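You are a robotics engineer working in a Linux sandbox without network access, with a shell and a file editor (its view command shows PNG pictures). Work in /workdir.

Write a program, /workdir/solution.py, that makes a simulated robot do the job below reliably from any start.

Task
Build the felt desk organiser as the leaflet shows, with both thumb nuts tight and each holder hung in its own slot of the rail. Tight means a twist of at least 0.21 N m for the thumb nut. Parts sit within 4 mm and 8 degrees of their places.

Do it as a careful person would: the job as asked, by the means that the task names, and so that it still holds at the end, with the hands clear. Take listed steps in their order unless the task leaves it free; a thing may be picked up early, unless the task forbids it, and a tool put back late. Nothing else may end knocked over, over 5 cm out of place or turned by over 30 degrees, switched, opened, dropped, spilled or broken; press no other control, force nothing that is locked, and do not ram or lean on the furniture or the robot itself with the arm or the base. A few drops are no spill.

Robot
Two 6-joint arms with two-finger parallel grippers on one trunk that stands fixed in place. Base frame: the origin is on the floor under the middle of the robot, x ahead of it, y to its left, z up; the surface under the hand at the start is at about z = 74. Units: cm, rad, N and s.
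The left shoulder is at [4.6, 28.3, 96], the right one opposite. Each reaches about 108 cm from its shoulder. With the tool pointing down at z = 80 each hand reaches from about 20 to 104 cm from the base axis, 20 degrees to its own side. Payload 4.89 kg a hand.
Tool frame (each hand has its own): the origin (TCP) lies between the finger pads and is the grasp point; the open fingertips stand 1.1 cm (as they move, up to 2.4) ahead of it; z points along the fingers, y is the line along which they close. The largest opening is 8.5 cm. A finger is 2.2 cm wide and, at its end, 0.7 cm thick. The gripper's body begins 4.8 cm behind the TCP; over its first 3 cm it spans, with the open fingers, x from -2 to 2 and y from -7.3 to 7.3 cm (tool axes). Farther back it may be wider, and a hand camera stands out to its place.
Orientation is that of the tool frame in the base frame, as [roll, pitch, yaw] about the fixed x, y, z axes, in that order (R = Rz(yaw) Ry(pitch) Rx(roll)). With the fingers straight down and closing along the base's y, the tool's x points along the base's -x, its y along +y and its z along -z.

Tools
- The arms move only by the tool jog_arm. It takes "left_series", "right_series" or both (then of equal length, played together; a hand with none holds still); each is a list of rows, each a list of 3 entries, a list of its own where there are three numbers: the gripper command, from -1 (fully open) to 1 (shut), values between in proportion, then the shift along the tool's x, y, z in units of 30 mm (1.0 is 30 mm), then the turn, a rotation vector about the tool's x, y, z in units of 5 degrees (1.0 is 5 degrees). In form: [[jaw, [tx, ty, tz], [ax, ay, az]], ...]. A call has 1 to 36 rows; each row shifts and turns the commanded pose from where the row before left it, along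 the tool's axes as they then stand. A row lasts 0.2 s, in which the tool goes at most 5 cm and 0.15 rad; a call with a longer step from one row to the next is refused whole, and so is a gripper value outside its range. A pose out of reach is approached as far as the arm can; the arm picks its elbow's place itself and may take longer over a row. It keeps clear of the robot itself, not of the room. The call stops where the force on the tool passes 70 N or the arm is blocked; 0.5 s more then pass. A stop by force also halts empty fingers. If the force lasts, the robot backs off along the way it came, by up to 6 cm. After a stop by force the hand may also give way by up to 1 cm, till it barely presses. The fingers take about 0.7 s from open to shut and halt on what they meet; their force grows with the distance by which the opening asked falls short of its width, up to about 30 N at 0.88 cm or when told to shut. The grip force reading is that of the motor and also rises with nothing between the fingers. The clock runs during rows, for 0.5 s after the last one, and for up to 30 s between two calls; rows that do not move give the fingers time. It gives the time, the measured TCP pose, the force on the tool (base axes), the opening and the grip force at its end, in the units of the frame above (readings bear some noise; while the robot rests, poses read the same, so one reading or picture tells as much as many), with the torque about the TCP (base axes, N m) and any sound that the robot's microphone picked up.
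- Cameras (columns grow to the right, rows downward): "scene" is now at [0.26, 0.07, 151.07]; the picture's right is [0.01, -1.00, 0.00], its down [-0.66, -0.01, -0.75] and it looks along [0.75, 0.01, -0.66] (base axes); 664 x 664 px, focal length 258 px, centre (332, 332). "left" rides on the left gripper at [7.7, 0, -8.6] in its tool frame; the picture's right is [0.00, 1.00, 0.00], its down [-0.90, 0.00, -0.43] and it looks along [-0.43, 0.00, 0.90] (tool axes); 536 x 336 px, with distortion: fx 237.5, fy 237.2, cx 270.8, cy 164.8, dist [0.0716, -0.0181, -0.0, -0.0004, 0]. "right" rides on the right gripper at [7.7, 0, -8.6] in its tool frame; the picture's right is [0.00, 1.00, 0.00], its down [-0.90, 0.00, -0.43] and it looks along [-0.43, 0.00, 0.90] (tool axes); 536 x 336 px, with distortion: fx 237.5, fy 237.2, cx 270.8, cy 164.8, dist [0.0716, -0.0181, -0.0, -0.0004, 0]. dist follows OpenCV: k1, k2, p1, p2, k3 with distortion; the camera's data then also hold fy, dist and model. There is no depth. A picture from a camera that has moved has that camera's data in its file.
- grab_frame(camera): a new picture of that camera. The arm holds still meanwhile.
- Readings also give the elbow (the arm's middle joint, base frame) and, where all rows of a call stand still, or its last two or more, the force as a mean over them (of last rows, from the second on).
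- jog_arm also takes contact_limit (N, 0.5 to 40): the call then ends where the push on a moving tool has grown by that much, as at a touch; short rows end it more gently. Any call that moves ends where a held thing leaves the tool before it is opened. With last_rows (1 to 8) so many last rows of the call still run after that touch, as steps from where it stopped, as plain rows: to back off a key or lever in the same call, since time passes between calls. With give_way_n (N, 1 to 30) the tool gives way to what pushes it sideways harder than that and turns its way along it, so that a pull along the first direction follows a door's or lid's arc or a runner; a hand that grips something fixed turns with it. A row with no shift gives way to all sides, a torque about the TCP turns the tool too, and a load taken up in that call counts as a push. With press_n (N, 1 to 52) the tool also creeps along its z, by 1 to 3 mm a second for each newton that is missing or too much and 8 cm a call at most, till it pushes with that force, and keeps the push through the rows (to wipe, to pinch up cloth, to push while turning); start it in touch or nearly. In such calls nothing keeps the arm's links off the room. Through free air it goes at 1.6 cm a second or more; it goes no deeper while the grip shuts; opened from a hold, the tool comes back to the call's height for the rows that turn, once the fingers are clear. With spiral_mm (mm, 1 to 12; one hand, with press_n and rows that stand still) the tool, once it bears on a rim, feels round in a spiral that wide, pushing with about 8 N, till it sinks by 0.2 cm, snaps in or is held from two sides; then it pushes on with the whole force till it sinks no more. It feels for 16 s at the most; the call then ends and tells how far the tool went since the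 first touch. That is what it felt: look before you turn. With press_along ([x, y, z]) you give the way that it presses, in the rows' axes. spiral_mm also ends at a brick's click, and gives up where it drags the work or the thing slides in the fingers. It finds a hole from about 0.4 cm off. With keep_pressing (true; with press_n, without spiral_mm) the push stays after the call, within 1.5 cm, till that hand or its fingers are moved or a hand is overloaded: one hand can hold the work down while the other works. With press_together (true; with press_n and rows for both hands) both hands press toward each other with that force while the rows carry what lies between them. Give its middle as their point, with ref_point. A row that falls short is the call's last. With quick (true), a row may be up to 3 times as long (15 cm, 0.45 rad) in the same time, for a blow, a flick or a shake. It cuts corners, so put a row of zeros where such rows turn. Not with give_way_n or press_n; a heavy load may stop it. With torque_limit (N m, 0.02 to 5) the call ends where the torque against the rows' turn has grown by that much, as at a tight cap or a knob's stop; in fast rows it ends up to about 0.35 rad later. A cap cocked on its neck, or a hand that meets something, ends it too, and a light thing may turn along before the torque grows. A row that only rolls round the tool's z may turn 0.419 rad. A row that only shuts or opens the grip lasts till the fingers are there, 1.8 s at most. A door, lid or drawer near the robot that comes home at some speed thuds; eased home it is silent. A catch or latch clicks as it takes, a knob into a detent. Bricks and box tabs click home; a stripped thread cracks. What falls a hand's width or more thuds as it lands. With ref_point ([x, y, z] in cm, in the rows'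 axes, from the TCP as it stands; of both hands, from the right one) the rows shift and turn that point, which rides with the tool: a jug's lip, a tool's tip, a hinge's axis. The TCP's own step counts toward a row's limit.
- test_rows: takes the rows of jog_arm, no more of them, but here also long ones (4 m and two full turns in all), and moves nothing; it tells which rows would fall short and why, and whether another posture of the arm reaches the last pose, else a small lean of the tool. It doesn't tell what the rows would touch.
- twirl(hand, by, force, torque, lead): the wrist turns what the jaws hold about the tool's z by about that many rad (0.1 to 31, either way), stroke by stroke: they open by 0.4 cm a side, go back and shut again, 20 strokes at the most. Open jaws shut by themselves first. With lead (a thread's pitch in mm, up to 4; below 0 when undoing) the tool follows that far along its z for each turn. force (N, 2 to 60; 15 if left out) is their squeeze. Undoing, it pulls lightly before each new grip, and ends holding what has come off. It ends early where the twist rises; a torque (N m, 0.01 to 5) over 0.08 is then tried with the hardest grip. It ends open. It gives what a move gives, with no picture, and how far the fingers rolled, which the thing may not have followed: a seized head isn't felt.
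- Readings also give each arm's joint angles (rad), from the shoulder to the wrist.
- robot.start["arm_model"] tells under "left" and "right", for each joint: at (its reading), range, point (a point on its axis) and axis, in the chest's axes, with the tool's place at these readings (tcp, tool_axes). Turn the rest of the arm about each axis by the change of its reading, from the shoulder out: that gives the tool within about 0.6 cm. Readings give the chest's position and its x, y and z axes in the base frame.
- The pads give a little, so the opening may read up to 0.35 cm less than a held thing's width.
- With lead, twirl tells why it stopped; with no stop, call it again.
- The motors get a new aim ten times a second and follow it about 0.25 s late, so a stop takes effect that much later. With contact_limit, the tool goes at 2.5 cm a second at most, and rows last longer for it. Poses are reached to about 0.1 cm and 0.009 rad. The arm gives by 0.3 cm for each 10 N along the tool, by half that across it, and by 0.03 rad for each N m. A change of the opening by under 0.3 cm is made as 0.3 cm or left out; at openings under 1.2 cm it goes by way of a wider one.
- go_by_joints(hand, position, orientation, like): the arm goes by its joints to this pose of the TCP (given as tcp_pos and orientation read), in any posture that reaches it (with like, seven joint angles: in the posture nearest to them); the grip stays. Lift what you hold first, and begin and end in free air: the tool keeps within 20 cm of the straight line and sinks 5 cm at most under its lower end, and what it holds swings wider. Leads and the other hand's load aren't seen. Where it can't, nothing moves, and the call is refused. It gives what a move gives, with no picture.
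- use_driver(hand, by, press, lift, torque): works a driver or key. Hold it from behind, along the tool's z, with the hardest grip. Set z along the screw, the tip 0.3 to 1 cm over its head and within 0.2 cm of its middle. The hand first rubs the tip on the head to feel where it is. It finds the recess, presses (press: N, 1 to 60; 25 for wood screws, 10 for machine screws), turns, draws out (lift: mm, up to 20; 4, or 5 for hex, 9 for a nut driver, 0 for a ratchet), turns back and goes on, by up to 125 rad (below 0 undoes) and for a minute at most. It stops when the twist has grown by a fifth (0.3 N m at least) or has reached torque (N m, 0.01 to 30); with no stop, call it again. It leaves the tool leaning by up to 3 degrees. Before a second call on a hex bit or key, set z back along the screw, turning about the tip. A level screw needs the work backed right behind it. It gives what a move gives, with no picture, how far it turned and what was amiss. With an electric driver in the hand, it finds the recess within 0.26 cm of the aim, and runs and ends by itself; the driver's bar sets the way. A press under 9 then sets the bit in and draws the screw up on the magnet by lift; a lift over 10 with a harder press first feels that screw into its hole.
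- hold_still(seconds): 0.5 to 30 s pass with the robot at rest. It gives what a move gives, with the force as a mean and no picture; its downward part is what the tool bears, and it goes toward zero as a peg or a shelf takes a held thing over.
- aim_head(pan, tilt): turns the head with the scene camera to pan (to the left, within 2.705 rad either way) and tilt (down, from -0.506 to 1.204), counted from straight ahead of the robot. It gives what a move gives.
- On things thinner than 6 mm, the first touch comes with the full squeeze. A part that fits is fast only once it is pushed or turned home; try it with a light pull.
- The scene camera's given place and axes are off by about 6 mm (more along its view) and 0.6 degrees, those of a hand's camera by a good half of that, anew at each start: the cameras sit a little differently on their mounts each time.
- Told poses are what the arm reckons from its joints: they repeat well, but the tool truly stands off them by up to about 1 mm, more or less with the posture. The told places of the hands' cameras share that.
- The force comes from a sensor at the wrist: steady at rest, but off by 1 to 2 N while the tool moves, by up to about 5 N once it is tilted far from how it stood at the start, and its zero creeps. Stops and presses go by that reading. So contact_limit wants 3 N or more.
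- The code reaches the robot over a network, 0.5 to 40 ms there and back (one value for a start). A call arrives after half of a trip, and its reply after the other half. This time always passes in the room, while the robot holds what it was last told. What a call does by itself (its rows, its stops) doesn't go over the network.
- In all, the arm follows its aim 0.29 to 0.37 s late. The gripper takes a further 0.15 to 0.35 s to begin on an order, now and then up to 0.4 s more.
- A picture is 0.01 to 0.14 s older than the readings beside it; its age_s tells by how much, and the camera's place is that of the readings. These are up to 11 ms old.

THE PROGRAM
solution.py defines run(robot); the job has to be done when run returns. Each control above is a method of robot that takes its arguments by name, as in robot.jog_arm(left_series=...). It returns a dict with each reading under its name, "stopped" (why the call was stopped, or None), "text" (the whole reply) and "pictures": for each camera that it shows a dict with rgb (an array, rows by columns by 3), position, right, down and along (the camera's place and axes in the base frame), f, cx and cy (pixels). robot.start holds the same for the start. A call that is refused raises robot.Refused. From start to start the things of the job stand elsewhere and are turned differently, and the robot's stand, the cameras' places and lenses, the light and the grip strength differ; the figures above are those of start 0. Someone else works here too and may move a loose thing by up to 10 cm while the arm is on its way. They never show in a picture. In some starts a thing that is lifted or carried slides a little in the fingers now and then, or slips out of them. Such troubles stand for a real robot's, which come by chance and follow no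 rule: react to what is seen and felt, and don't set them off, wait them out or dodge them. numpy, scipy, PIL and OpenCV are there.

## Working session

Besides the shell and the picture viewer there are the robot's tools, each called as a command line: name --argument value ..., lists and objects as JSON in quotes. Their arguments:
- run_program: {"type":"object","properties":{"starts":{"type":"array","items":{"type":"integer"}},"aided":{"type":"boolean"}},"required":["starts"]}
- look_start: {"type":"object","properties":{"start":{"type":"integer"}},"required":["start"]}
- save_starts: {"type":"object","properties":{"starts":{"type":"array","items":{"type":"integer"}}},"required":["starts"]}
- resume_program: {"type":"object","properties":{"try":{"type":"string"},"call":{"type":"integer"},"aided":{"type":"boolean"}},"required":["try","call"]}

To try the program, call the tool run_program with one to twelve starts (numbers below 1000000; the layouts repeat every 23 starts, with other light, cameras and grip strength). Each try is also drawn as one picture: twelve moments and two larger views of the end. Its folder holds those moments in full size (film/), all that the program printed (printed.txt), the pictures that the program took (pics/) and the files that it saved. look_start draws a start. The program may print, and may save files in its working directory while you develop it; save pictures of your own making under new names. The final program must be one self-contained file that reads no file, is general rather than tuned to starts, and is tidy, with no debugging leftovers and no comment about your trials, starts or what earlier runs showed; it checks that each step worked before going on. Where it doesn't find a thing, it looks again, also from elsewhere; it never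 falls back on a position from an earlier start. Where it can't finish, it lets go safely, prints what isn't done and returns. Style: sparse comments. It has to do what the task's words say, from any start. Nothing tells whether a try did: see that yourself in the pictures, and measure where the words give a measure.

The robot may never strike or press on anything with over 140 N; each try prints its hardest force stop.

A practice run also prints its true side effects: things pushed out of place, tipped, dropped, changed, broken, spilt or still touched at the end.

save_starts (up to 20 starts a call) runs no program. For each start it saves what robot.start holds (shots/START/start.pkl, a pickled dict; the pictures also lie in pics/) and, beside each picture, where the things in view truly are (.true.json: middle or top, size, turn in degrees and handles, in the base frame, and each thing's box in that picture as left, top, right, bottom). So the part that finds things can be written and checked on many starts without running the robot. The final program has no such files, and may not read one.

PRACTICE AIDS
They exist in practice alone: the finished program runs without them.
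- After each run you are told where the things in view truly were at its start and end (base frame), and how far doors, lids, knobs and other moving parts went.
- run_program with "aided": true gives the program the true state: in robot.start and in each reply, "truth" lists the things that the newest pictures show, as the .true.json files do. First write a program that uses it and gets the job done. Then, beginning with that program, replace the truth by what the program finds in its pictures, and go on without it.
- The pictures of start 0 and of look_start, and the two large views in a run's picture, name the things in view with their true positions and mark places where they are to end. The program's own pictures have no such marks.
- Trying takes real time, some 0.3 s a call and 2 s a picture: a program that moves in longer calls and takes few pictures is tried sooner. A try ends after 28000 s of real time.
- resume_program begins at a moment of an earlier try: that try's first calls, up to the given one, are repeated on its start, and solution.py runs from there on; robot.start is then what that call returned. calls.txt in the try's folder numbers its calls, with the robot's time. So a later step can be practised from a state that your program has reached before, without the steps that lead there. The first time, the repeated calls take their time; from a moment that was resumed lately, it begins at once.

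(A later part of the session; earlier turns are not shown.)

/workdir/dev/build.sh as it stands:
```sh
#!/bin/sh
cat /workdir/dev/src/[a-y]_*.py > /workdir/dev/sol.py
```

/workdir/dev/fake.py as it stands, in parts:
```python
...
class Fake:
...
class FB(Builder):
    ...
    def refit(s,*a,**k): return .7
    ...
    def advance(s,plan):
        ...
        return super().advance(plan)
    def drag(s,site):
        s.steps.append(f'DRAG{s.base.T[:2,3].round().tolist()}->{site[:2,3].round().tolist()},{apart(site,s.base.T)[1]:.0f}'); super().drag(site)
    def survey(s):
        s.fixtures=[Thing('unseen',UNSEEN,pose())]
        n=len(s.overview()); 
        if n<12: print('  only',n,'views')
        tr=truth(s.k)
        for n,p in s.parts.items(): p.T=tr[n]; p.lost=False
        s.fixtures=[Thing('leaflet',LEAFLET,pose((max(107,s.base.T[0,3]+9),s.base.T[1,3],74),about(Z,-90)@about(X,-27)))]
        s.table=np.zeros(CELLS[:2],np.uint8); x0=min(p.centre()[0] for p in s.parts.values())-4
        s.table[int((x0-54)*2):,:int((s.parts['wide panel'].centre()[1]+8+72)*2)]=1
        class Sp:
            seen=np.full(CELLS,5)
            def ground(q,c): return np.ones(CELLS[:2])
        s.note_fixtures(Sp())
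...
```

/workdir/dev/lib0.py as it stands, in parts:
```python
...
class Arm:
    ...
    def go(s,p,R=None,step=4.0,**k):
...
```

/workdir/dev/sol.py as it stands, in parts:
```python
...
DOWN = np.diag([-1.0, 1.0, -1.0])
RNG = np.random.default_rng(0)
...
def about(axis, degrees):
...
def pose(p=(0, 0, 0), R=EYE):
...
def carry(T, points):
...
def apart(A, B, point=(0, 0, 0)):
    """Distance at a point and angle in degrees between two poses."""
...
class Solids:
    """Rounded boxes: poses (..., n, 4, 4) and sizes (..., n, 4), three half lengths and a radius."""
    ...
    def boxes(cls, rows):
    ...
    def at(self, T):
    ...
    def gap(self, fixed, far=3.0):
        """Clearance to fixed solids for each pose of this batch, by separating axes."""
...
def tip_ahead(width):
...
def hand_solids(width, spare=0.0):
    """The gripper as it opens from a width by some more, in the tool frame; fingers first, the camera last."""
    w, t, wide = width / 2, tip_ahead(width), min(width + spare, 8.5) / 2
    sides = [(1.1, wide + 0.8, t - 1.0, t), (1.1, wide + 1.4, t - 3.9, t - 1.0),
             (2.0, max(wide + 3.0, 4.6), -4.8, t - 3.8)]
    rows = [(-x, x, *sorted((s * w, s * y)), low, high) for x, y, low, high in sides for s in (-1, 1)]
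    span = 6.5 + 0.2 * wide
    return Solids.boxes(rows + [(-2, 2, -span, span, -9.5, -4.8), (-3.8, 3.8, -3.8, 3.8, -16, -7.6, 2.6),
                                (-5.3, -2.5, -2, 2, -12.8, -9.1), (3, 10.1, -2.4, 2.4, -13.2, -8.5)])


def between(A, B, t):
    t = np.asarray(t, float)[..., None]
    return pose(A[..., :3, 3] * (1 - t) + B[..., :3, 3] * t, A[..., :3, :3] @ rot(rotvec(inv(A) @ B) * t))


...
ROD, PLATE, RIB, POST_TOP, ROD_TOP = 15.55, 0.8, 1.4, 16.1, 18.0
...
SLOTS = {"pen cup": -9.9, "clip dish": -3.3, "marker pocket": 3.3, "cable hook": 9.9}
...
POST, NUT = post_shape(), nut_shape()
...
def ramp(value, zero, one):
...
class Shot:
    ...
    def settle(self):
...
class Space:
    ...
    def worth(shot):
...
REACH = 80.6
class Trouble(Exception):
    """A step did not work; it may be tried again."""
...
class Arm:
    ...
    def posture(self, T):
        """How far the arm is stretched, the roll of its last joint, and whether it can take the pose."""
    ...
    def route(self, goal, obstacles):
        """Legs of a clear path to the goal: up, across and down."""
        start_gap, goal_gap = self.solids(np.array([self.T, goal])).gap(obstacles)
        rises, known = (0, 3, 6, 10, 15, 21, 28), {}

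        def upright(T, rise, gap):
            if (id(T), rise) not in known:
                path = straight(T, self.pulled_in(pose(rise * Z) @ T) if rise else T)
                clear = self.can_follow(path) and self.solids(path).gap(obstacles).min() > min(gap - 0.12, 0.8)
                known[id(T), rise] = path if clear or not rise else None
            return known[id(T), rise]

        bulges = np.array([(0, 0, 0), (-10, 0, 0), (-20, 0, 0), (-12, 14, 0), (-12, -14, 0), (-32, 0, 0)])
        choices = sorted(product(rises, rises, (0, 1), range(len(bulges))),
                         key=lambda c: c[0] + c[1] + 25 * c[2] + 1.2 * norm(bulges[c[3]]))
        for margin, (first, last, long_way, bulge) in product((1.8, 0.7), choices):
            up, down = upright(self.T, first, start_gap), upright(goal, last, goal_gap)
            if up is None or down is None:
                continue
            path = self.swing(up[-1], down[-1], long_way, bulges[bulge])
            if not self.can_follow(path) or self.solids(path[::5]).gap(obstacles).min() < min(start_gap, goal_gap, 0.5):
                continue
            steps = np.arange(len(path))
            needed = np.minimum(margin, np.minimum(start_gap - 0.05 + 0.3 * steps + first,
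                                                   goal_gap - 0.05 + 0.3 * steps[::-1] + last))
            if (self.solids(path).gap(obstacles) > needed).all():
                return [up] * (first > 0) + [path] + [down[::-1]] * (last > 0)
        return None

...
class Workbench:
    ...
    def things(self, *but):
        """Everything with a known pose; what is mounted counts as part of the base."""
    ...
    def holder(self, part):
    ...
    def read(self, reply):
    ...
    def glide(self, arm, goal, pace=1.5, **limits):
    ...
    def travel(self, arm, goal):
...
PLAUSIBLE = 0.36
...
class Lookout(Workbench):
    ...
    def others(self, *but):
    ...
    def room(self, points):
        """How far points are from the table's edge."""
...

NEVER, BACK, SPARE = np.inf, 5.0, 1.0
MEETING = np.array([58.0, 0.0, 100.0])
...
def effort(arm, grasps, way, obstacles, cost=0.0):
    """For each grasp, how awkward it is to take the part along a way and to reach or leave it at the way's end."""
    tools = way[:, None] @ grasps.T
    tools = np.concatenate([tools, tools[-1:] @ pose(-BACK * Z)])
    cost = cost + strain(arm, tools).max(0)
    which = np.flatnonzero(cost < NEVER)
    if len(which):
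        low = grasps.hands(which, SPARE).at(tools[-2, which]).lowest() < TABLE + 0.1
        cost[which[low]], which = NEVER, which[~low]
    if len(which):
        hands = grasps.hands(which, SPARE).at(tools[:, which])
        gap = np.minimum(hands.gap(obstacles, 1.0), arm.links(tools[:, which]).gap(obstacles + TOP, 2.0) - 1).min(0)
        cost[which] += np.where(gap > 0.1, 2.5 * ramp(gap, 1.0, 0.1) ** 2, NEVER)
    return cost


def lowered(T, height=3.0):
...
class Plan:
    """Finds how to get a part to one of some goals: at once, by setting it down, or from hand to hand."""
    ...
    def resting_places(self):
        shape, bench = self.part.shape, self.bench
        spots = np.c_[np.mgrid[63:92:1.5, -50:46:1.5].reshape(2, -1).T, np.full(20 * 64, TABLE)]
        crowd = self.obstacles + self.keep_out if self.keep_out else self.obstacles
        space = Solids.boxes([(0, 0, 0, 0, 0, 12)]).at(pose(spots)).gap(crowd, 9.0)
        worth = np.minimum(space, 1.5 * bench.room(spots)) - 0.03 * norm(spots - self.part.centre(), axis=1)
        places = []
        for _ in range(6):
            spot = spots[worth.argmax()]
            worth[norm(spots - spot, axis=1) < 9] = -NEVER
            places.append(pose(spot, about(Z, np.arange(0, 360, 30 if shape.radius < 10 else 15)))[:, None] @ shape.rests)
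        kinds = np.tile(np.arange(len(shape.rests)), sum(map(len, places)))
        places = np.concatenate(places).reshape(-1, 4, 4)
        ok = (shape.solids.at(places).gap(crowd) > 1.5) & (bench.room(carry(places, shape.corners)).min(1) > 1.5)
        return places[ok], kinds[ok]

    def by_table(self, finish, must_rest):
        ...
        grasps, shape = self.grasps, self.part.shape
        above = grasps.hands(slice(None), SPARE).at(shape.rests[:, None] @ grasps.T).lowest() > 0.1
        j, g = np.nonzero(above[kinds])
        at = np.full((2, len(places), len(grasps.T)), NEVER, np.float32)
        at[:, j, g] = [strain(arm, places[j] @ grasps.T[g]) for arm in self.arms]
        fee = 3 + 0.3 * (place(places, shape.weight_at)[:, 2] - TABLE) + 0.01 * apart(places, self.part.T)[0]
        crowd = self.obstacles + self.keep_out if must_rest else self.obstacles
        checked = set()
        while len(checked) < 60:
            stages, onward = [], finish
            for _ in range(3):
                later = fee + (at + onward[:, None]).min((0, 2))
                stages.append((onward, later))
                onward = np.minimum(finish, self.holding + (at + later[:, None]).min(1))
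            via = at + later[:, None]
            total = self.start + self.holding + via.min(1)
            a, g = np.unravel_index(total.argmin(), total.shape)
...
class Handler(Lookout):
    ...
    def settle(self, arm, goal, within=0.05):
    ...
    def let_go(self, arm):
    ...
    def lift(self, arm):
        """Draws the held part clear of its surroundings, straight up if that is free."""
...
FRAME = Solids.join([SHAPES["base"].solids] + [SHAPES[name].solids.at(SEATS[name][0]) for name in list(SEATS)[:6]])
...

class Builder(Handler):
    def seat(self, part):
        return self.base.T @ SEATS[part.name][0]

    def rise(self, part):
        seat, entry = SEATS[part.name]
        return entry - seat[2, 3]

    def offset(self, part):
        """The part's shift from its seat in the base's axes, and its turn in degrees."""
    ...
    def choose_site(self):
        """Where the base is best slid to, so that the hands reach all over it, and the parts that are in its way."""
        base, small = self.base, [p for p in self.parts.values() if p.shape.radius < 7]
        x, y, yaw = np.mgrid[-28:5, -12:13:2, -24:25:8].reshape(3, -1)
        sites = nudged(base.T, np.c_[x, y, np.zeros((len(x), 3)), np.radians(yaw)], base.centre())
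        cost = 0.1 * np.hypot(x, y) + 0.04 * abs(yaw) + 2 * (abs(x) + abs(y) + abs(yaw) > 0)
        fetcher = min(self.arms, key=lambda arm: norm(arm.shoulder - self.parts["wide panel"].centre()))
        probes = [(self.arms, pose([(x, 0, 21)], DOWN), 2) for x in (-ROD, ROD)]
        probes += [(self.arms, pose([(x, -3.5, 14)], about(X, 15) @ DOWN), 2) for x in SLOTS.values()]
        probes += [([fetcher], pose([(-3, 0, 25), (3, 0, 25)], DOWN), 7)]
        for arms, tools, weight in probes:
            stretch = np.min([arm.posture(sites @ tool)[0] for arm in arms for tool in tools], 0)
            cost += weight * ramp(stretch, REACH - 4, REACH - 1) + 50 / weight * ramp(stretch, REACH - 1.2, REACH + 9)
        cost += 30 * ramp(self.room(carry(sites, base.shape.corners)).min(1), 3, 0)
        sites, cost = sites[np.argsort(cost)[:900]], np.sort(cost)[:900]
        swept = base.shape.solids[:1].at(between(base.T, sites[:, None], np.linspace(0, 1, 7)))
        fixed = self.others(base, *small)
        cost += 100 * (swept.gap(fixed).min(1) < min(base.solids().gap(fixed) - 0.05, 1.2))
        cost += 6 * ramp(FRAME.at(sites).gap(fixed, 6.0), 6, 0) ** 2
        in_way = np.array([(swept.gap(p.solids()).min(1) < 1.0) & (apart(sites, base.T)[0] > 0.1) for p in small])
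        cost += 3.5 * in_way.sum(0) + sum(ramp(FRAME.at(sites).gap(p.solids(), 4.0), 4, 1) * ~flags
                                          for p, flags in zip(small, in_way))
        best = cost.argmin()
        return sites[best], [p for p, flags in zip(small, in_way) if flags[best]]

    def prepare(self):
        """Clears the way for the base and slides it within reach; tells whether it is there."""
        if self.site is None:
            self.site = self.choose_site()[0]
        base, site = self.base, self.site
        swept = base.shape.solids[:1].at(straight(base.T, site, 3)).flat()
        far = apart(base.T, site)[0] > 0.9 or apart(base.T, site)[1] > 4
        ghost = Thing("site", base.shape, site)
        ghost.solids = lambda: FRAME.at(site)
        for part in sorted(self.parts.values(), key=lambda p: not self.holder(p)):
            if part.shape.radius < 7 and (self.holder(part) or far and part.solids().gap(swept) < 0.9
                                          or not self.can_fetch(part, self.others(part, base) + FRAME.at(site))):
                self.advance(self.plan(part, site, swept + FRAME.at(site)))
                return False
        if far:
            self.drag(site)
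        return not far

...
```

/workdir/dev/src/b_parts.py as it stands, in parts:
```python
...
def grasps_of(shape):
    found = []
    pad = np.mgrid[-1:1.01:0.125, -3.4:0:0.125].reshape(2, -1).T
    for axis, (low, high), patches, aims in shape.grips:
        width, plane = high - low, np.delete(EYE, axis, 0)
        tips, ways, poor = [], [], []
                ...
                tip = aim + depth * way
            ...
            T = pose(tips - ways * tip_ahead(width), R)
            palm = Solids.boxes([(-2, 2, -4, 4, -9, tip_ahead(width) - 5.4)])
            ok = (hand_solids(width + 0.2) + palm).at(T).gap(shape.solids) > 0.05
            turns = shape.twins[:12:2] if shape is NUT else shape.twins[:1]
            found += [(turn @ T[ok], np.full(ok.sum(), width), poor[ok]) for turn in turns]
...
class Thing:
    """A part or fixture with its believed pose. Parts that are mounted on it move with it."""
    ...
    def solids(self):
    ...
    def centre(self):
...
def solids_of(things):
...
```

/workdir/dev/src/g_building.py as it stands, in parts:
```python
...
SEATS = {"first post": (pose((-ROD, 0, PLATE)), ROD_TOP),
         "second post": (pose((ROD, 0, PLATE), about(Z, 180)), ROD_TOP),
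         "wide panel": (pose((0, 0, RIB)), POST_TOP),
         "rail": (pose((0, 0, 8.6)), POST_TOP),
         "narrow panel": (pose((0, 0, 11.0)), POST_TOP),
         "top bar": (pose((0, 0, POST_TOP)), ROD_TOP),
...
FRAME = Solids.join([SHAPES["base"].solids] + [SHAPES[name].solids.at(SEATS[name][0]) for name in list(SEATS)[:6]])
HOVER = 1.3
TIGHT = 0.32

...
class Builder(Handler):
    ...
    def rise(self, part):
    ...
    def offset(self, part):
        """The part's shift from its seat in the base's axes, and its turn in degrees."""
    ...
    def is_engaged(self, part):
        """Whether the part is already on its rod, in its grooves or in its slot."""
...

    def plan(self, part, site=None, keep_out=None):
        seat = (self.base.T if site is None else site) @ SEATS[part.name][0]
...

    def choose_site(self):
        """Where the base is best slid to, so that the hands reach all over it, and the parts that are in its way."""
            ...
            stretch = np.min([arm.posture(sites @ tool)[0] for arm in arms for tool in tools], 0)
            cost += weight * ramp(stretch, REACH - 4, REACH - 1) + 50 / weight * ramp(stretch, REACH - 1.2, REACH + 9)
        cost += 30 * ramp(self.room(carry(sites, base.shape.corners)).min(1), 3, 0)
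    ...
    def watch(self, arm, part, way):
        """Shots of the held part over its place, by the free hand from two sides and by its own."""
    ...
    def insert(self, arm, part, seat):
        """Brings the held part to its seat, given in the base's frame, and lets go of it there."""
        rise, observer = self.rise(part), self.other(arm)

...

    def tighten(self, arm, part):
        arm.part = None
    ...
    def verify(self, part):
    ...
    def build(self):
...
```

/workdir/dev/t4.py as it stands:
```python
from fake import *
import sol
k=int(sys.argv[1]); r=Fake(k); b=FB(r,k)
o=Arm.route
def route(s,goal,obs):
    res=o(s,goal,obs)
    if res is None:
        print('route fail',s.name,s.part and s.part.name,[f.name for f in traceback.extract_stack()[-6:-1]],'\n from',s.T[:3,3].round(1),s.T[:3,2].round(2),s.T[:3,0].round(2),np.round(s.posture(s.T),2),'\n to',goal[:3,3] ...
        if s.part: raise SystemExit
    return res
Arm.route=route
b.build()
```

```bash
cd /workdir/dev; export OMP_NUM_THREADS=1 OPENBLAS_NUM_THREADS=1; python - <<'E'
p='/workdir/dev/src/g_building.py'; s=open(p).read()
s=s.replace("HOVER = 1.3\n","")
old=s[s.index("    def plan(self, part, site"):s.index("    def choose_site")]
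new='''    def hover(self, part):
        """Where the part waits before it goes in, from its seat."""
        return (0, -1.3, self.rise(part) + 0.6) if part.name in SLOTS else (0, 0, self.rise(part) + 1.3)

    def plan(self, part, site=None, keep_out=None):
        base, seat = self.base.T if site is None else site, SEATS[part.name][0]
        twins, first = part.shape.twins[::2 if part.shape is NUT else 1], self.hover(part)
        if self.is_engaged(part):
            twins, first = twins[[apart(base @ seat @ twins, part.T)[1].argmin()]], self.offset(part)[0]
        shifts = np.vstack([first, np.outer(np.linspace(first[2], 0, 2 + int(first[2] / 3)), Z)])
        ways = [base @ pose(shifts) @ seat @ twin for twin in twins]
        return Plan(self, part, ways, coaxial if part.shape is NUT else None, keep_out)

'''
s=s.replace(old,new)
old=s[s.index("        rise, observer = self.rise(part)"):s.index("    def tighten")]
new='''        rise, hover = self.rise(part), self.hover(part)

        def tool(height, ahead=0.0):
            return self.base.T @ pose((0, ahead, height)) @ seat @ inv(arm.hold)

        if not self.is_engaged(part):
            if abs(self.offset(part)[0][:2]).max() > 2:
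                self.lift(arm)
            self.travel(arm, tool(hover[2], hover[1]))
            for _ in range(3):
                shots = self.watch(arm, part, np.array([tool(h) for h in np.linspace(rise, 0, 5)]))
                if self.refit(part, shots, True) < PLAUSIBLE:
                    raise Trouble(f"the {part.name} cannot be made out in the hand")
                seen = carry(part.T, part.shape.corners)
                self.settle(arm, tool(hover[2], hover[1]), 0.1)
                if norm(carry(part.T, part.shape.corners) - seen, axis=1).max() < 0.8:
                    break
            self.settle(arm, tool(rise + 0.4))
            stopped = self.glide(arm, tool(rise - 0.8), 0.12, contact_limit=4)
            if stopped and part.shape is not NUT:
                self.glide(arm, tool(hover[2]), 0.5)
                raise Trouble(f"the {part.name} did not go in")
        if part.shape is NUT:
            return self.tighten(arm, part)
        if self.offset(part)[0][2] > 1:
            self.glide(arm, tool(0.5), 0.5, contact_limit=12)
        self.glide(arm, tool(-0.3), 0.15, contact_limit=10)
        self.let_go(arm)
        self.verify(part)

'''
s=s.replace(old,new)
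open(p,'w').write(s)
E
sh build.sh; cat > fall.sh <<'E'
cd /workdir/dev; export OMP_NUM_THREADS=1 OPENBLAS_NUM_THREADS=1
(timeout 560 python fake.py 0 1 2 3 4 5 6 7 8 9 10 11 > f1.txt 2>&1 &  timeout 560 python fake.py 12 13 14 15 16 17 18 19 20 21 22 > f2.txt 2>&1; wait); cat f1.txt f2.txt | uniq | sed 's/panel/pan/g; s/pocket/poc/g; s/\.0//g; s/, /,/g; s/|.*//' | cut -c1-330
E
sh fall.sh
```

```text
0 ok DRAG[90,-4]->[83,-3],8 post:r2.4 post:r3.6 pan:l2 rail:l4.3 pan:l1.1 bar:l2.3 nut:l1.9 nut:r1.9 hook:l2.1 poc:l1 dish:l3 cup:r3.8 
   no clear way for the left arm
1 FAIL too many attempts dish:rSET5.5 poc:rSET5.8 hook:lSET8.7 DRAG[90,-6]->[72,-6],16 post:r1.3 post:r1.5 pan:l0.6 rail:l2.7 pan:l0.5 bar:l1.3 nut:r1.9 nut:rSET9.2 nut:r2.1 hook:l2.4 hook:l0.3 hook:l0.3 hook:l0.3 hook:l0.3 hook:l0.3 hook:l0.3 hook:l0.3 hook:l0.3 
   no clear way for the right arm
2 FAIL too many attempts cup:rSET5.5 poc:rSET5.5 DRAG[91,-14]->[71,-12],8 post:r2.8 post:r1.6 pan:l0.6 rail:l2.7 pan:l0.5 bar:l1.5 nut:r1.9 nut:r1.9 hook:rSET9.5 hook:r2.2 poc:r1 dish:r5.2 dish:r4.2 dish:r4.2 dish:r4.2 dish:r4.2 dish:r4.2 dish:r4.2 dish:r4.2 dish:r4.2 
   no way to handle the rail
3 FAIL too many attempts cup:lSET5.7 poc:rSET5.4 hook:lSET6.6 DRAG[89,-2]->[77,-2],0 post:r2.5 post:rSET8 post:r1.3 pan:l0.6 rail:linf rail:linf rail:linf rail:linf rail:linf rail:linf rail:linf rail:linf rail:linf 
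4 ok dish:lSET5.2 hook:rSET7.1 DRAG[97,-5]->[85,-5],8 post:r2.9 post:r1.9 pan:lSET8.1 pan:r1.2 rail:lHAND9.2 rail:r0.1 pan:l1.3 bar:l3 nut:rSET7.4 nut:l2.2 nut:r1.9 hook:r2.1 poc:l1 dish:r3 cup:l3.6 
5 ok dish:rSET4.9 DRAG[83,-13]->[73,-11],8 post:r1.3 post:r1.3 pan:l0.7 rail:l2.7 pan:l0.5 bar:l1.8 nut:r1.9 nut:r1.9 hook:rSET7.1 hook:r2.1 poc:r1.9 dish:r3 cup:rSET9.3 cup:r3.6 
6 ok DRAG[90,-1]->[86,-3],0 post:r3.3 post:r2.8 pan:lSET8.1 pan:r1.6 rail:l6.1 pan:l1.3 bar:l3.7 nut:l2.2 nut:r2.5 hook:lSET7.1 hook:r2.1 poc:r2.7 dish:l3.3 cup:l3.6 
   no way to handle the cable hook
7 FAIL too many attempts poc:lSET5.2 hook:linf hook:linf hook:linf hook:linf hook:linf hook:linf hook:linf hook:linf hook:linf 
   no way to handle the first nut
8 FAIL too many attempts cup:rSET5.5 poc:rSET5.4 hook:rSET7.3 DRAG[97,-0]->[79,0],8 post:r2.4 post:r1.3 pan:l0.6 rail:l2.7 pan:l0.5 bar:l2.3 nut:linf nut:linf nut:linf nut:linf nut:linf nut:linf nut:linf nut:linf nut:linf 
9 ok dish:rSET5 poc:rSET5.8 DRAG[85,-6]->[73,-8],16 post:r2.1 post:r1.6 pan:l0.6 rail:l2.7 pan:l0.5 bar:l1.3 nut:r1.9 nut:r1.9 hook:rSET10.4 hook:l4.3 poc:r1.4 dish:r3.1 cup:rSET10.6 cup:r3.6 
   no clear way for the left arm
10 FAIL too many attempts dish:rSET5.7 poc:rSET5.5 hook:lSET7.9 nut:rSET6.5 DRAG[93,-8]->[72,-8],24 post:r1.3 post:r1.5 pan:l0.6 rail:l1.9 pan:l0.5 bar:l1.3 nut:r1.9 nut:r1.9 hook:l3.1 hook:l1.1 hook:l1.1 hook:l1.1 hook:l1.1 hook:l1.1 hook:l1.1 hook:l1.1 hook:l1.1 
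   no clear way for the left arm
11 FAIL too many attempts cup:rSET6.1 dish:rSET6.3 poc:rSET6.9 hook:lSET8 nut:rSET6.9 nut:lSET7 DRAG[99,-4]->[74,-1],8 post:r1.3 post:r1.9 pan:l0.6 rail:l2.7 pan:l0.5 bar:l1.8 nut:r1.9 nut:l1.9 hook:l2.4 hook:l0.4 hook:l0.4 hook:l0.4 hook:l0.4 hook:l0.4 hook:l0.4 hook:l0.4 hook:l0.4 
   no way to handle the first nut
12 FAIL too many attempts dish:lSET6.1 DRAG[91,8]->[85,10],8 post:l1.3 post:r2.9 pan:l0.6 rail:l2.7 pan:l0.5 bar:l1.6 nut:linf nut:linf nut:linf nut:linf nut:linf nut:linf nut:linf nut:linf nut:linf 
13 ok dish:lSET5 poc:rSET5.4 hook:rSET6.7 DRAG[94,-6]->[74,-8],0 post:r2 post:r2.1 pan:l0.6 rail:l2.7 pan:l0.5 bar:l1.4 nut:r2.1 nut:rSET6.7 nut:r1.9 hook:r2.1 poc:r1 dish:l3.1 cup:r3.6 
   no clear way for the left arm
14 FAIL too many attempts cup:rSET6 dish:rSET5.2 hook:rSET6.8 DRAG[92,-3]->[78,-1],0 post:r2.4 post:r1.3 pan:l0.6 rail:l2.7 pan:l0.5 bar:l2.5 nut:rSET14.9 nut:lSET8.3 nut:l3.3 nut:l0.7 nut:l0.7 nut:l0.7 nut:l0.7 nut:l0.7 nut:l0.7 nut:l0.7 nut:l0.7 
   no clear way for the right arm
15 FAIL too many attempts DRAG[90,-6]->[84,-6],8 post:r2.5 post:r4.2 pan:l2.3 rail:l5.4 pan:l1.2 bar:l4.7 nut:rSET6.7 nut:l2.2 nut:r2 hook:r5.8 hook:r0.1 hook:r0.1 hook:r0.1 hook:r0.1 hook:r0.1 hook:r0.1 hook:r0.1 hook:r0.1 
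16 ok dish:rSET5.1 poc:lSET5.3 hook:rSET6.8 DRAG[84,-10]->[71,-12],8 post:r1.3 post:r1.3 pan:l0.6 rail:l2.7 pan:l0.5 bar:l1.6 nut:r1.9 nut:r4.1 hook:r2.1 poc:r1 dish:r3.1 cup:r3.6 
17 ok poc:rSET8 hook:lSET6.7 DRAG[90,-11]->[83,-12],16 post:r2 post:r2.2 pan:lSET7.9 pan:l1.7 rail:lHAND9.2 rail:r0.1 pan:l1.3 bar:r2.8 nut:rSET7.9 nut:l1.9 nut:r1.9 hook:r2.1 poc:r1 dish:l3.3 cup:r3.6 
18 ok DRAG[89,-11]->[84,-12],16 post:r2.5 post:r3.1 pan:rSET8.9 pan:r0.4 rail:lHAND9.5 rail:r0.1 pan:l1.3 bar:r2.4 nut:l3 nut:r1.9 hook:r2.1 poc:r3.1 dish:l8.3 cup:l3.6 
19 ok DRAG[96,-11]->[83,-13],8 post:r2 post:r1.5 pan:r2.3 rail:r4.6 pan:l1.3 bar:r2.4 nut:l2.1 nut:r1.9 hook:r2.5 poc:l3.7 dish:r6.2 cup:r3.6 
20 ok dish:lSET5 poc:rSET5.4 hook:rSET6.6 nut:rSET6.6 DRAG[93,-7]->[75,-8],16 post:r1.5 post:r1.3 pan:l0.7 rail:l2.7 pan:l0.5 bar:l1.7 nut:l1.9 nut:r1.9 hook:r2.1 poc:r1 dish:l3.3 cup:r4.4 
21 ok poc:lSET5.2 nut:rSET7 DRAG[96,-7]->[84,-7],0 post:l2.2 post:r2.5 pan:l2.1 rail:l2.3 pan:l1.2 bar:l2.9 nut:l1.9 nut:r2.4 hook:r2.1 poc:r1 dish:r3.4 cup:rSET8.2 cup:l3.6 
22 ok cup:rSET5.6 dish:rSET5.2 poc:lSET5.5 nut:lSET6.8 DRAG[96,-5]->[78,-5],0 post:r1.9 post:r1.3 pan:l1.5 rail:l3 pan:l0.7 bar:l2.1 nut:l1.9 nut:rSET9.2 nut:r1.9 hook:rSET9.2 hook:r2.1 poc:l1 dish:r3 cup:r3.6 
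```

```bash
cd /workdir/dev; export OMP_NUM_THREADS=1 OPENBLAS_NUM_THREADS=1; python - <<'E'
p='/workdir/dev/src/g_building.py'; s=open(p).read()
s=s.replace("+ 50 / weight * ramp(stretch, REACH - 1.2, REACH + 9)","+ 40 * ramp(stretch, REACH - 1.2, REACH + 9)")
open(p,'w').write(s)
E
sh build.sh; (python t4.py 1 | grep -A2 'fail.*hook' | tail -3; python t4.py 15 | grep -A2 'fail.*hook' | tail -3) & 
cat > t5.py <<'E'
from fake import *
k=int(sys.argv[1]); r=Fake(k); b=FB(r,k)
o=FB.advance
def adv(s,plan):
    if plan.cost==np.inf:
        print(k,plan.part.name,plan.part.centre().round(1),'start',(plan.start<np.inf).sum(1),plan.start.min(1),'ends',(plan.ends.min(1)<np.inf).sum(1),'places',len(plan.resting_places()[0]))
        print({p.name:p.centre()[:2].round().tolist() for p in s.things()})
        raise SystemExit
    return o(s,plan)
FB.advance=adv
b.build()
E
for k in 3 8 12; do python t5.py $k | tail -2; done; wait
```

```text
3 rail [102.   26.2  75.2] start [0 0] [inf inf] ends [102 111] places 143
{'leaflet': [118.0, -2.0], 'peg holder': [95.0, -31.0], 'slotted holder': [90.0, 31.0], 'base': [76.0, -2.0], 'narrow panel': [90.0, 31.0], 'top bar': [85.0, 21.0], 'rail': [102.0, 26.0], 'pen cup': [67.0, 34.0], 'clip dish': [65.0, 6.0], 'marker pocket': [79.0, -29.0], 'cable hook': [64.0, -8.0], 'first nut': [69.0, -24.0], 'second nut': [92.0, -43.0]}
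route fail left cable hook ['build', 'persist', 'mount', 'insert', 'travel'] 
 from [69.  35.3 78.3] [ 0.   -0.26 -0.97] [ 0.   -0.97  0.26] [51.98 -1.36  1.  ] 
 to [77.9  4.3 84.9] [-0.26  0.   -0.97] [-0.97  0.    0.26] [77.49 -0.29  1.  ] [1.5       0.8334157]
8 first nut [ 80.  -23.6  74.8] start [ 0 24] [           inf 2.77555756e-16] ends [36  0] places 216
{'leaflet': [118.0, -0.0], 'peg holder': [88.0, -26.0], 'slotted holder': [79.0, 32.0], 'base': [77.0, -0.0], 'pen cup': [68.0, -10.0], 'clip dish': [68.0, -18.0], 'marker pocket': [80.0, -30.0], 'cable hook': [69.0, -29.0], 'first nut': [80.0, -24.0], 'second nut': [76.0, -36.0]}
12 first nut [102.2 -13.2  74.8] start [ 0 12] [       inf 0.39368221] ends [36  0] places 216
{'leaflet': [118.0, 8.0], 'peg holder': [75.0, -7.0], 'slotted holder': [83.0, 42.0], 'base': [83.0, 8.0], 'pen cup': [73.0, 5.0], 'clip dish': [73.0, -29.0], 'marker pocket': [74.0, 13.0], 'cable hook': [69.0, -18.0], 'first nut': [102.0, -13.0], 'second nut': [93.0, -20.0]}Traceback (most recent call last):
  File "/workdir/dev/t4.py", line 12, in <module>
    b.build()
    ~~~~~~~^^
  File "/workdir/dev/sol.py", line 1816, in build
    self.persist(partial(self.mount, self.parts[name]), 16)
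    ~~~~~~~~~~~~^^^^^^^^^^^^^^^^^^^^^^^^^^^^^^^^^^^^^^^^^^^
  File "/workdir/dev/sol.py", line 1807, in persist
    raise Trouble("too many attempts")
sol.Trouble: too many attempts
```

```bash
cd /workdir/dev; export OMP_NUM_THREADS=1 OPENBLAS_NUM_THREADS=1; python - <<'E'
def sub(p,a,b,cnt=1):
    p='/workdir/dev/src/'+p; s=open(p).read(); assert a in s,(p,a); open(p,'w').write(s.replace(a,b))
open('/workdir/dev/ed.py','w').write('''def sub(p,a,b):
    import glob
    p=glob.glob('/workdir/dev/src/'+p+'*')[0]; s=open(p).read(); assert s.count(a)==1,(p,s.count(a),a); open(p,'w').write(s.replace(a,b))
def span(p,a,z,b):
    import glob
    p=glob.glob('/workdir/dev/src/'+p+'*')[0]; s=open(p).read(); assert s.count(a)==1,(p,s.count(a),a); i=s.index(a); j=s.index(z,i) if z else len(s); open(p,'w').write(s[:i]+b+s[j:])
''')
from ed import *
span('a_',"    sides = [(1.1, wide + 0.8","def between",'''    sides = [(1.1, wide + 0.8, t - 1.0, t), (1.1, wide + 1.4, t - 3.9, t - 1.0), (2.0, wide + 1.7, -4.8, t - 3.8),
             (1.4, wide + 3.1, -4.8, t - 4.4)]
    rows = [(-x, x, *sorted((s * w, s * y)), low, high) for x, y, low, high in sides for s in (-1, 1)]
    links, body = 4.8 + 0.6 * wide, 6.5 + 0.2 * wide
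    return Solids.boxes(rows + [(-1.4, 1.4, -links, links, -5.5, t - 5.8), (-2, 2, -body, body, -9.5, -4.8),
                                (-3.8, 3.8, -3.8, 3.8, -16, -7.6, 2.6), (-5.3, -2.5, -2, 2, -12.8, -9.1),
                                (3, 10.1, -2.4, 2.4, -13.2, -8.5)])


''')
sub('b_','''            palm = Solids.boxes([(-2, 2, -4, 4, -9, tip_ahead(width) - 5.4)])
            ok = (hand_solids(width + 0.2) + palm).at(T).gap(shape.solids) > 0.05
''','''            ok = hand_solids(width + 0.2).at(T).gap(shape.solids) > 0.05
''')
sub('f_',"np.where(gap > 0.1, 2.5 * ramp(gap, 1.0, 0.1) ** 2, NEVER)","np.where(gap > -0.3, 2.5 * ramp(gap, 1.0, 0.1) ** 2 + 24 * ramp(gap, 0.15, -0.3), NEVER)")
span('d_',"        bulges = np.array([(0, 0, 0)","            up, down = upright",'''        bulges = np.array([(0, 0, 0), (-10, 0, 0), (-20, 0, 0), (-12, 14, 0), (-12, -14, 0), (-32, 0, 0)])
        choices = sorted(product(rises, rises, (0, 1), bulges),
                         key=lambda c: c[0] + c[1] + 25 * c[2] + 1.2 * norm(c[3]))
        detours = [(*RNG.choice(rises[:6], 2), RNG.random() < 0.2, RNG.normal((0, 0, 3), (12, 12, 4))) for _ in range(900)]
        for margin, (first, last, long_way, bulge) in [*product((1.8, 0.7), choices), *product((0.7,), detours)]:
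''')
sub('d_',"bulges[bulge])","bulge)")
span('f_',"        worth = np.minimum(space","        kinds = np.tile",'''        worth = np.minimum(space, 1.5 * bench.room(spots)) - 0.03 * norm(spots - self.part.centre(), axis=1)
        left, right = (arm.posture(pose(spots + 5 * Z, DOWN))[0] < REACH - 3 for arm in self.arms)
        places, turns = [], about(Z, np.arange(0, 360, 30 if shape.radius < 10 else 15))
        for zone in (left & right, left, right) * 2 + (left & right,):
            spot = spots[np.where(zone, worth, -NEVER).argmax()]
            worth[norm(spots - spot, axis=1) < 8] = -NEVER
            places.append(pose(spot, turns)[:, None] @ shape.rests)
''')
sub('f_',"while len(checked) < 60:","while len(checked) < 150:")
sub('g_',"pose([(x, -3.5, 14)], about(X, 15)","pose([(x, -3.5, 18)], about(X, 15)")
span('g_',"        ghost = Thing(","    def drag(",'''        later = solids_of(self.fixtures) + FRAME.at(site)
        for part in sorted(self.small_parts(), key=lambda p: not self.holder(p)):
            if (self.holder(part) or far and part.solids().gap(swept) < 0.9
                    or fetching(self.arms, part, later) > fetching(self.arms, part, self.others(part)) + 6):
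                self.advance(self.plan(part, site, swept + FRAME.at(site)))
                return False
        if far:
            self.drag(site)
        return not far

''')
sub('g_',"class Builder(Handler):\n",'''def fetching(arms, part, obstacles):
    grasps = part.shape.grasps
    return min((effort(arm, grasps, lowered(part.T), obstacles) + grasps.poor).min() for arm in arms)


class Builder(Handler):
    def small_parts(self):
        return [part for part in self.parts.values() if part.shape.radius < 7]

''')
sub('g_',"[p for p in self.parts.values() if p.shape.radius < 7]","self.small_parts()")
sub('g_','''        """Where the base is best slid to, so that the hands reach all over it, and the parts that are in its way."""''','''        """Where the base is best slid to, so that the hands reach all over it."""''')
sub('g_','''        best = cost.argmin()
        return sites[best], [p for p, flags in zip(small, in_way) if flags[best]]
''','''        return sites[cost.argmin()]
''')
sub('g_',"self.choose_site()[0]","self.choose_site()")
E
sed -i "s/        tr=truth(s.k)/        tr=truth(s.k)\n        if s.k==3: tr['rail']=nudged(tr['rail'],np.array([0,0,.5,0,.035,0]),tr['rail'][:3,3])/" fake.py
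sh build.sh; sh fall.sh
```

```text
0 ok nut:lSET6.5 DRAG[90,-4]->[81,-1],8 post:r2.8 post:r2.8 pan:l1.1 rail:l1.8 pan:l0.7 bar:l1.9 nut:l1.9 nut:r1.9 hook:l2.1 poc:l1 dish:l6 cup:r6.3 
Traceback (most recent call last):
  File "/workdir/dev/fake.py",line 66,in <module>
    try: b.build(); ok='ok'
         ~~~~~~~^^
  File "/workdir/dev/sol.py",line 1820,in build
    self.persist(partial(self.mount,self.parts[name]),16)
    ~~~~~~~~~~~~^^^^^^^^^^^^^^^^^^^^^^^^^^^^^^^^^^^^^^^^^^^
  File "/workdir/dev/sol.py",line 1804,in persist
    if step():
       ~~~~^^
  File "/workdir/dev/sol.py",line 1784,in mount
    self.insert(arm,part,inv(self.base.T) @ plan.ways[plan.step[3]][-1])
    ~~~~~~~~~~~^^^^^^^^^^^^^^^^^^^^^^^^^^^^^^^^^^^^^^^^^^^^^^^^^^^^^^^^^^^
  File "/workdir/dev/sol.py",line 1737,in insert
    self.travel(arm,tool(hover[2],hover[1]))
    ~~~~~~~~~~~^^^^^^^^^^^^^^^^^^^^^^^^^^^^^^^
  File "/workdir/dev/sol.py",line 1076,in travel
    legs = arm.route(goal,self.obstacles(arm))
  File "/workdir/dev/sol.py",line 996,in route
    return [up] * (first > 0) + [path] + [down[::-1]] * (last > 0)
           ~~~~~^~~~~~~~~~~~~
TypeError: can't multiply sequence by non-int of type 'numpy.bool'
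   no way to handle the second nut
12 FAIL too many attempts dish:lSET4.8 DRAG[91,8]->[85,8],8 post:l1.5 post:r3 pan:l0.8 rail:l1.3 pan:l0.7 bar:l1.8 nut:rSET6.9 nut:l1.9 nut:linf nut:linf nut:linf nut:linf nut:linf nut:linf nut:linf nut:linf nut:linf 
13 ok dish:lSET5 poc:lSET5.5 hook:rSET6.8 DRAG[94,-6]->[74,-8],0 post:r1.9 post:r2 pan:l0.4 rail:l1.2 pan:l0.5 bar:l1.4 nut:r2.1 nut:rSET6.6 nut:r1.9 hook:r2.1 poc:l0.9 dish:l5.7 cup:r6.3 
   no way to handle the first nut
14 FAIL too many attempts cup:rSET5.9 dish:rSET5.2 hook:rSET6.8 DRAG[92,-3]->[78,-1],0 post:r2 post:r1.5 pan:l0.4 rail:l1.2 pan:l0.5 bar:l2.5 nut:linf nut:linf nut:linf nut:linf nut:linf nut:linf nut:linf nut:linf nut:linf 
15 ok dish:rSET5.2 nut:rSET6.5 DRAG[90,-6]->[78,-6],0 post:r2.3 post:r2.2 pan:l1.1 rail:l1.8 pan:l0.7 bar:l1.9 nut:rSET6.8 nut:l1.9 nut:r1.9 hook:r17.5 poc:rSET6 poc:r1.3 dish:r5.7 cup:r6.8 
16 ok dish:rSET5.1 poc:lSET5.3 hook:rSET6.8 DRAG[84,-10]->[71,-12],8 post:r1.5 post:r1.5 pan:l0.4 rail:l1.2 pan:l0.5 bar:l1.6 nut:r1.9 nut:r4.2 hook:r2.1 poc:r0.9 dish:r5.7 cup:r6.3 
17 ok cup:rSET5.6 dish:rSET5.2 hook:rSET7 nut:rSET9.9 DRAG[90,-11]->[75,-11],0 post:r1.7 post:r1.5 pan:l1.1 rail:l1.8 pan:l0.7 bar:l1.9 nut:rSET7.4 nut:r1.9 nut:r2.4 hook:r2.1 poc:r3.6 dish:r5.7 cup:r6.3 
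18 ok cup:rSET5.6 dish:lSET5 poc:rSET5.5 nut:rSET6.5 nut:rSET6.7 DRAG[89,-11]->[71,-12],8 post:r2.4 post:r1.5 pan:l0.5 rail:l1.2 pan:l0.5 bar:l1.8 nut:r1.9 nut:r1.9 hook:r2.1 poc:r0.9 dish:l5.7 cup:r6.3 
19 ok dish:rSET5 poc:rSET5.5 hook:rSET6.9 nut:rSET6.7 DRAG[96,-11]->[71,-13],0 post:r1.9 post:r1.5 pan:l0.5 rail:l1.2 pan:l0.5 bar:l1.6 nut:r1.9 nut:r1.9 hook:r2.1 poc:r0.9 dish:r5.7 cup:r6.3 
20 ok dish:lSET5 poc:lSET5.5 hook:rSET6.8 nut:rSET6.7 DRAG[93,-7]->[75,-8],16 post:r1.7 post:r1.5 pan:l0.5 rail:l1.2 pan:l0.5 bar:l1.7 nut:r1.9 nut:r1.9 hook:r2.1 poc:l0.9 dish:l5.7 cup:r7.1 
21 ok cup:rSET5.6 dish:rSET5.2 poc:lSET5.3 nut:rSET6.7 DRAG[96,-7]->[77,-5],8 post:r1.7 post:r1.5 pan:l0.5 rail:l1.3 pan:l0.5 bar:l1.8 nut:l3 nut:r1.9 hook:r2.1 poc:l0.9 dish:r5.7 cup:r6.3 
22 ok cup:rSET5.7 dish:rSET5 poc:lSET5.5 nut:lSET6.8 DRAG[96,-5]->[78,-5],0 post:r1.7 post:r1.5 pan:l1.5 rail:l1.7 pan:l0.7 bar:l2.1 nut:l1.9 nut:rSET6.7 nut:r1.9 hook:r3 poc:l0.9 dish:r5.7 cup:r6.3 
```

```bash
cd /workdir/dev; export OMP_NUM_THREADS=1 OPENBLAS_NUM_THREADS=1; python - <<'E'
from ed import *
sub('d_',"return [up] * (first > 0) + [path] + [down[::-1]] * (last > 0)","return [leg for leg, needed in ((up, first), (path, True), (down[::-1], last)) if needed]")
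sub('f_',"np.inf, 5.0, 1.0","np.inf, 5.0, 0.8")
E
sh build.sh; python t5.py 12 | tail -2 & python t5.py 14 | tail -2; wait
```

```text
12 second nut [102.2 -13.2  74.8] start [ 0 13] [       inf 0.39368221] ends [0 0] places 252
{'leaflet': [118.0, 8.0], 'peg holder': [75.0, -7.0], 'slotted holder': [83.0, 42.0], 'base': [83.0, 8.0], 'pen cup': [73.0, 5.0], 'clip dish': [73.0, 29.0], 'marker pocket': [74.0, 13.0], 'cable hook': [69.0, -18.0], 'second nut': [102.0, -13.0]}
14 first nut [ 96.3 -26.6  74.8] start [ 0 38] [       inf 0.08518543] ends [36  0] places 144
{'leaflet': [118.0, -3.0], 'peg holder': [86.0, -30.0], 'slotted holder': [81.0, 30.0], 'base': [77.0, -1.0], 'pen cup': [74.0, -46.0], 'clip dish': [86.0, -46.0], 'marker pocket': [72.0, -26.0], 'cable hook': [70.0, -36.0], 'first nut': [96.0, -27.0], 'second nut': [77.0, -34.0]}
```

```bash
cd /workdir/dev; export OMP_NUM_THREADS=1 OPENBLAS_NUM_THREADS=1; python - <<'E'
from ed import *
sub('g_',"""            cost += weight * ramp(stretch, REACH - 4, REACH - 1) + 40 * ramp(stretch, REACH - 1.2, REACH + 9)""","""            cost += weight * ramp(stretch, REACH - 4, REACH - 1) + fine * ramp(stretch, REACH - 1.2, REACH + 9)""")
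sub('g_',"for arms, tools, weight in probes","for arms, tools, weight, fine in probes")
sub('g_',"DOWN), 2) for x in (-ROD, ROD)]","DOWN), 2, 900) for x in (-ROD, ROD)]")
sub('g_',"DOWN), 2) for x in SLOTS","DOWN), 2, 100) for x in SLOTS")
sub('g_',"DOWN), 7)]","DOWN), 6, 25)]")
E
sh build.sh; sed -i 's/        raise SystemExit/        pl,kd=plan.resting_places(); pl=pl[kd==0]; print([(T[:2,3].round().tolist(),[effort(a,plan.grasps,lowered(T),plan.obstacles).min().round(1) for a in s.arms]) for T in pl[::12]]); raise SystemExit/' t5.py; python t5.py 14 | tail -1
```

```text
pen cup: in place
```

```bash
cd /workdir/dev; sh fall.sh
```

```text
0 ok nut:lSET6.4 DRAG[90,-4]->[81,-1],8 post:r2.8 post:r2.8 pan:l1.1 rail:l1.8 pan:l0.7 bar:l1.9 nut:l1.9 nut:r1.9 hook:l2.1 poc:l1 dish:l2.8 cup:r3.1 
1 ok dish:rSET5.6 poc:rSET6 hook:lSET8.7 DRAG[90,-6]->[72,-6],16 post:r1.5 post:r1.7 pan:l0.4 rail:l1.2 pan:l0.5 bar:l1.3 nut:r1.9 nut:rSET6.9 nut:r2.1 hook:l2.4 poc:r1.4 dish:r2.5 cup:r3.1 
2 ok cup:rSET5.5 poc:rSET5.5 DRAG[91,-14]->[71,-12],8 post:r2.7 post:r1.7 pan:l0.4 rail:l1.2 pan:l0.5 bar:l1.5 nut:r1.9 nut:r1.9 hook:rSET9.5 hook:r2.2 poc:r0.9 dish:r4.7 cup:r3.1 
3 ok cup:lSET5.5 poc:rSET5.2 hook:lSET6.6 DRAG[89,-2]->[77,-2],0 post:r2.4 post:r3.1 pan:l0.4 rail:l6.2 pan:l0.5 bar:l2.1 nut:rSET6.4 nut:l1.9 nut:r1.9 hook:l2.1 poc:l0.9 dish:l3.6 cup:l3.1 
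4 ok cup:rSET5.8 dish:rSET6.1 poc:lSET5.4 hook:rSET6.7 DRAG[97,-5]->[78,-4],16 post:r2.4 post:r1.5 pan:l1.3 rail:l1.3 pan:l0.7 bar:l2 nut:rSET7.3 nut:l1.9 nut:r1.9 hook:r2.1 poc:l0.9 dish:r2.5 cup:r3.1 
5 ok dish:rSET5 DRAG[83,-13]->[73,-11],8 post:r1.7 post:r1.5 pan:l0.6 rail:l1.2 pan:l0.5 bar:l1.8 nut:r1.9 nut:r1.9 hook:rSET6.6 hook:r2.1 poc:r1.7 dish:r2.5 cup:rSET8.8 cup:r3.1 
6 ok dish:rSET5.3 hook:lSET7.3 DRAG[90,-1]->[80,-0],16 post:r2.4 post:r3.1 pan:l0.7 rail:l1.3 pan:l0.7 bar:l1.8 nut:l1.9 nut:r2.1 hook:l2.4 poc:rSET5.2 poc:r0.9 dish:r2.5 cup:l3.5 
   no way to handle the cable hook
7 FAIL too many attempts poc:lSET5.2 DRAG[91,-1]->[77,-4],24 post:r1.9 post:r1.7 pan:l0.6 rail:l1.2 pan:l0.6 bar:l1.8 nut:r1.9 nut:r1.9 hook:linf hook:linf hook:linf hook:linf hook:linf hook:linf hook:linf hook:linf hook:linf 
8 ok cup:rSET5.4 poc:rSET5.4 hook:lSET7.3 DRAG[97,-0]->[79,0],8 post:r2.4 post:r1.5 pan:l0.4 rail:l1.2 pan:l0.5 bar:l2.1 nut:rSET6.8 nut:l1.9 nut:r1.9 hook:l2.1 poc:l0.9 dish:l2.5 cup:l3.1 
9 ok dish:rSET5.2 poc:rSET5.9 DRAG[85,-6]->[73,-8],16 post:r1.6 post:r1.7 pan:l0.4 rail:l1.2 pan:l0.5 bar:l1.3 nut:r1.9 nut:r1.9 hook:lSET9 hook:l3 poc:r1.2 dish:r2.5 cup:rSET10 cup:r3.1 
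10 ok dish:rSET5.7 poc:rSET5.5 hook:lSET7.9 nut:rSET6.7 DRAG[93,-8]->[72,-8],24 post:r1.5 post:r1.7 pan:l0.4 rail:l1.9 pan:l1.1 bar:l1.3 nut:r1.9 nut:r1.9 hook:l3.1 poc:r0.9 dish:r2.5 cup:rSET8.5 cup:r3.1 
11 ok cup:rSET6.1 dish:rSET6.5 poc:rSET6.9 hook:lSET7.6 nut:rSET6.9 nut:lSET7 DRAG[99,-4]->[74,1],8 post:r1.5 post:r1.7 pan:l0.4 rail:l1.2 pan:l0.5 bar:l1.8 nut:r1.9 nut:l1.9 hook:l2.1 poc:r2.4 dish:r2.5 cup:r3.2 
12 ok DRAG[91,8]->[88,8],8 post:l1.9 post:r1.5 pan:l2.1 rail:l3 pan:l1.3 bar:l3 nut:rSET8.5 nut:l2.6 nut:r4.4 hook:r2.1 poc:l2.8 dish:l2.9 cup:l3.1 
13 ok dish:lSET5 poc:lSET5.5 hook:rSET6.8 DRAG[94,-6]->[74,-8],0 post:r1.9 post:r2 pan:l0.4 rail:l1.2 pan:l0.5 bar:l1.5 nut:r2.1 nut:rSET6.6 nut:r1.9 hook:r2.1 poc:l0.9 dish:l2.5 cup:r3.1 
14 ok cup:rSET5.9 dish:rSET5.2 hook:rSET6.8 DRAG[92,-3]->[78,-2],8 post:r1.7 post:r1.5 pan:l0.5 rail:l1.2 pan:l0.5 bar:l1.8 nut:rSET8.1 nut:l2.2 nut:r1.9 hook:r2.1 poc:r0.9 dish:r2.5 cup:r3.1 
15 ok dish:rSET5.2 nut:rSET6.5 DRAG[90,-6]->[78,-6],0 post:r2.3 post:r2.2 pan:l1.1 rail:l1.8 pan:l0.7 bar:l1.9 nut:rSET6.8 nut:l1.9 nut:r1.9 hook:r17.5 poc:rSET5.9 poc:r1.2 dish:r2.5 cup:r3.6 
16 ok dish:rSET5.1 poc:lSET5.3 hook:rSET6.8 DRAG[84,-10]->[71,-12],8 post:r1.5 post:r1.5 pan:l0.4 rail:l1.2 pan:l0.5 bar:l1.5 nut:r4.2 nut:r1.9 hook:r2.1 poc:r0.9 dish:r2.5 cup:r3.1 
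17 ok cup:rSET5.6 dish:rSET5.2 hook:rSET7 nut:rSET9.9 DRAG[90,-11]->[75,-11],0 post:r1.7 post:r1.5 pan:l1.1 rail:l1.8 pan:l0.7 bar:l1.9 nut:rSET7.4 nut:r1.9 nut:r2.4 hook:r2.1 poc:r3.6 dish:r2.5 cup:r3.1 
18 ok cup:rSET5.6 dish:lSET5 poc:rSET5.5 nut:rSET6.5 nut:rSET6.6 DRAG[89,-11]->[71,-12],8 post:r2.4 post:r1.5 pan:l0.5 rail:l1.2 pan:l0.5 bar:l1.8 nut:r1.9 nut:r1.9 hook:r2.1 poc:r0.9 dish:l2.5 cup:r3.1 
19 ok dish:rSET5 poc:rSET5.5 hook:rSET6.9 nut:rSET6.7 DRAG[96,-11]->[71,-13],0 post:r1.9 post:r1.5 pan:l0.5 rail:l1.2 pan:l0.5 bar:l1.6 nut:r1.9 nut:r1.9 hook:r2.1 poc:r0.9 dish:r2.5 cup:r3.1 
20 ok dish:lSET5 poc:lSET5.5 hook:rSET6.8 nut:rSET6.7 DRAG[93,-7]->[75,-8],16 post:r1.7 post:r1.5 pan:l0.5 rail:l1.2 pan:l0.5 bar:l1.7 nut:r1.9 nut:r1.9 hook:r2.1 poc:l0.9 dish:l2.5 cup:r3.9 
21 ok cup:rSET5.6 dish:rSET5.2 poc:lSET5.3 nut:rSET6.7 DRAG[96,-7]->[77,-5],8 post:r1.7 post:r1.5 pan:l0.5 rail:l1.3 pan:l0.5 bar:l1.8 nut:l2.9 nut:r1.9 hook:r2.1 poc:l0.9 dish:r2.5 cup:r3.1 
22 ok cup:rSET5.7 dish:rSET5 poc:lSET5.5 nut:lSET6.8 DRAG[96,-5]->[78,-5],0 post:r1.7 post:r1.5 pan:l1.4 rail:l1.7 pan:l0.7 bar:l2.1 nut:l1.9 nut:rSET6.7 nut:r1.9 hook:r3 poc:l0.9 dish:r2.5 cup:r3.1 
```

```bash
cd /workdir; ls runs/010_start0 runs/010_start0/pics; head -20 runs/010_start0/calls.txt
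```

```text
runs/010_start0:
calls.txt
film
film.png
pics
printed.txt
solution.py

runs/010_start0/pics:
000_left.json
000_left.png
000_right.json
000_right.png
000_scene.json
000_scene.png
010_left.json
010_left.png
029_left.json
029_left.png
033_left.json
033_left.png
1 1.5 s jog_arm
2 3.6 s jog_arm
3 4.7 s jog_arm
4 5.9 s jog_arm
5 7.8 s jog_arm
6 11.5 s jog_arm
7 15.6 s jog_arm
8 15.6 s grab_frame
9 16.8 s jog_arm
10 20.5 s jog_arm
11 22.4 s jog_arm
12 23.6 s jog_arm
13 25.5 s jog_arm
14 27.6 s jog_arm
15 28.7 s jog_arm
16 29.7 s jog_arm
17 31.9 s jog_arm
18 33.0 s jog_arm
19 35.0 s jog_arm
20 38.3 s jog_arm
```

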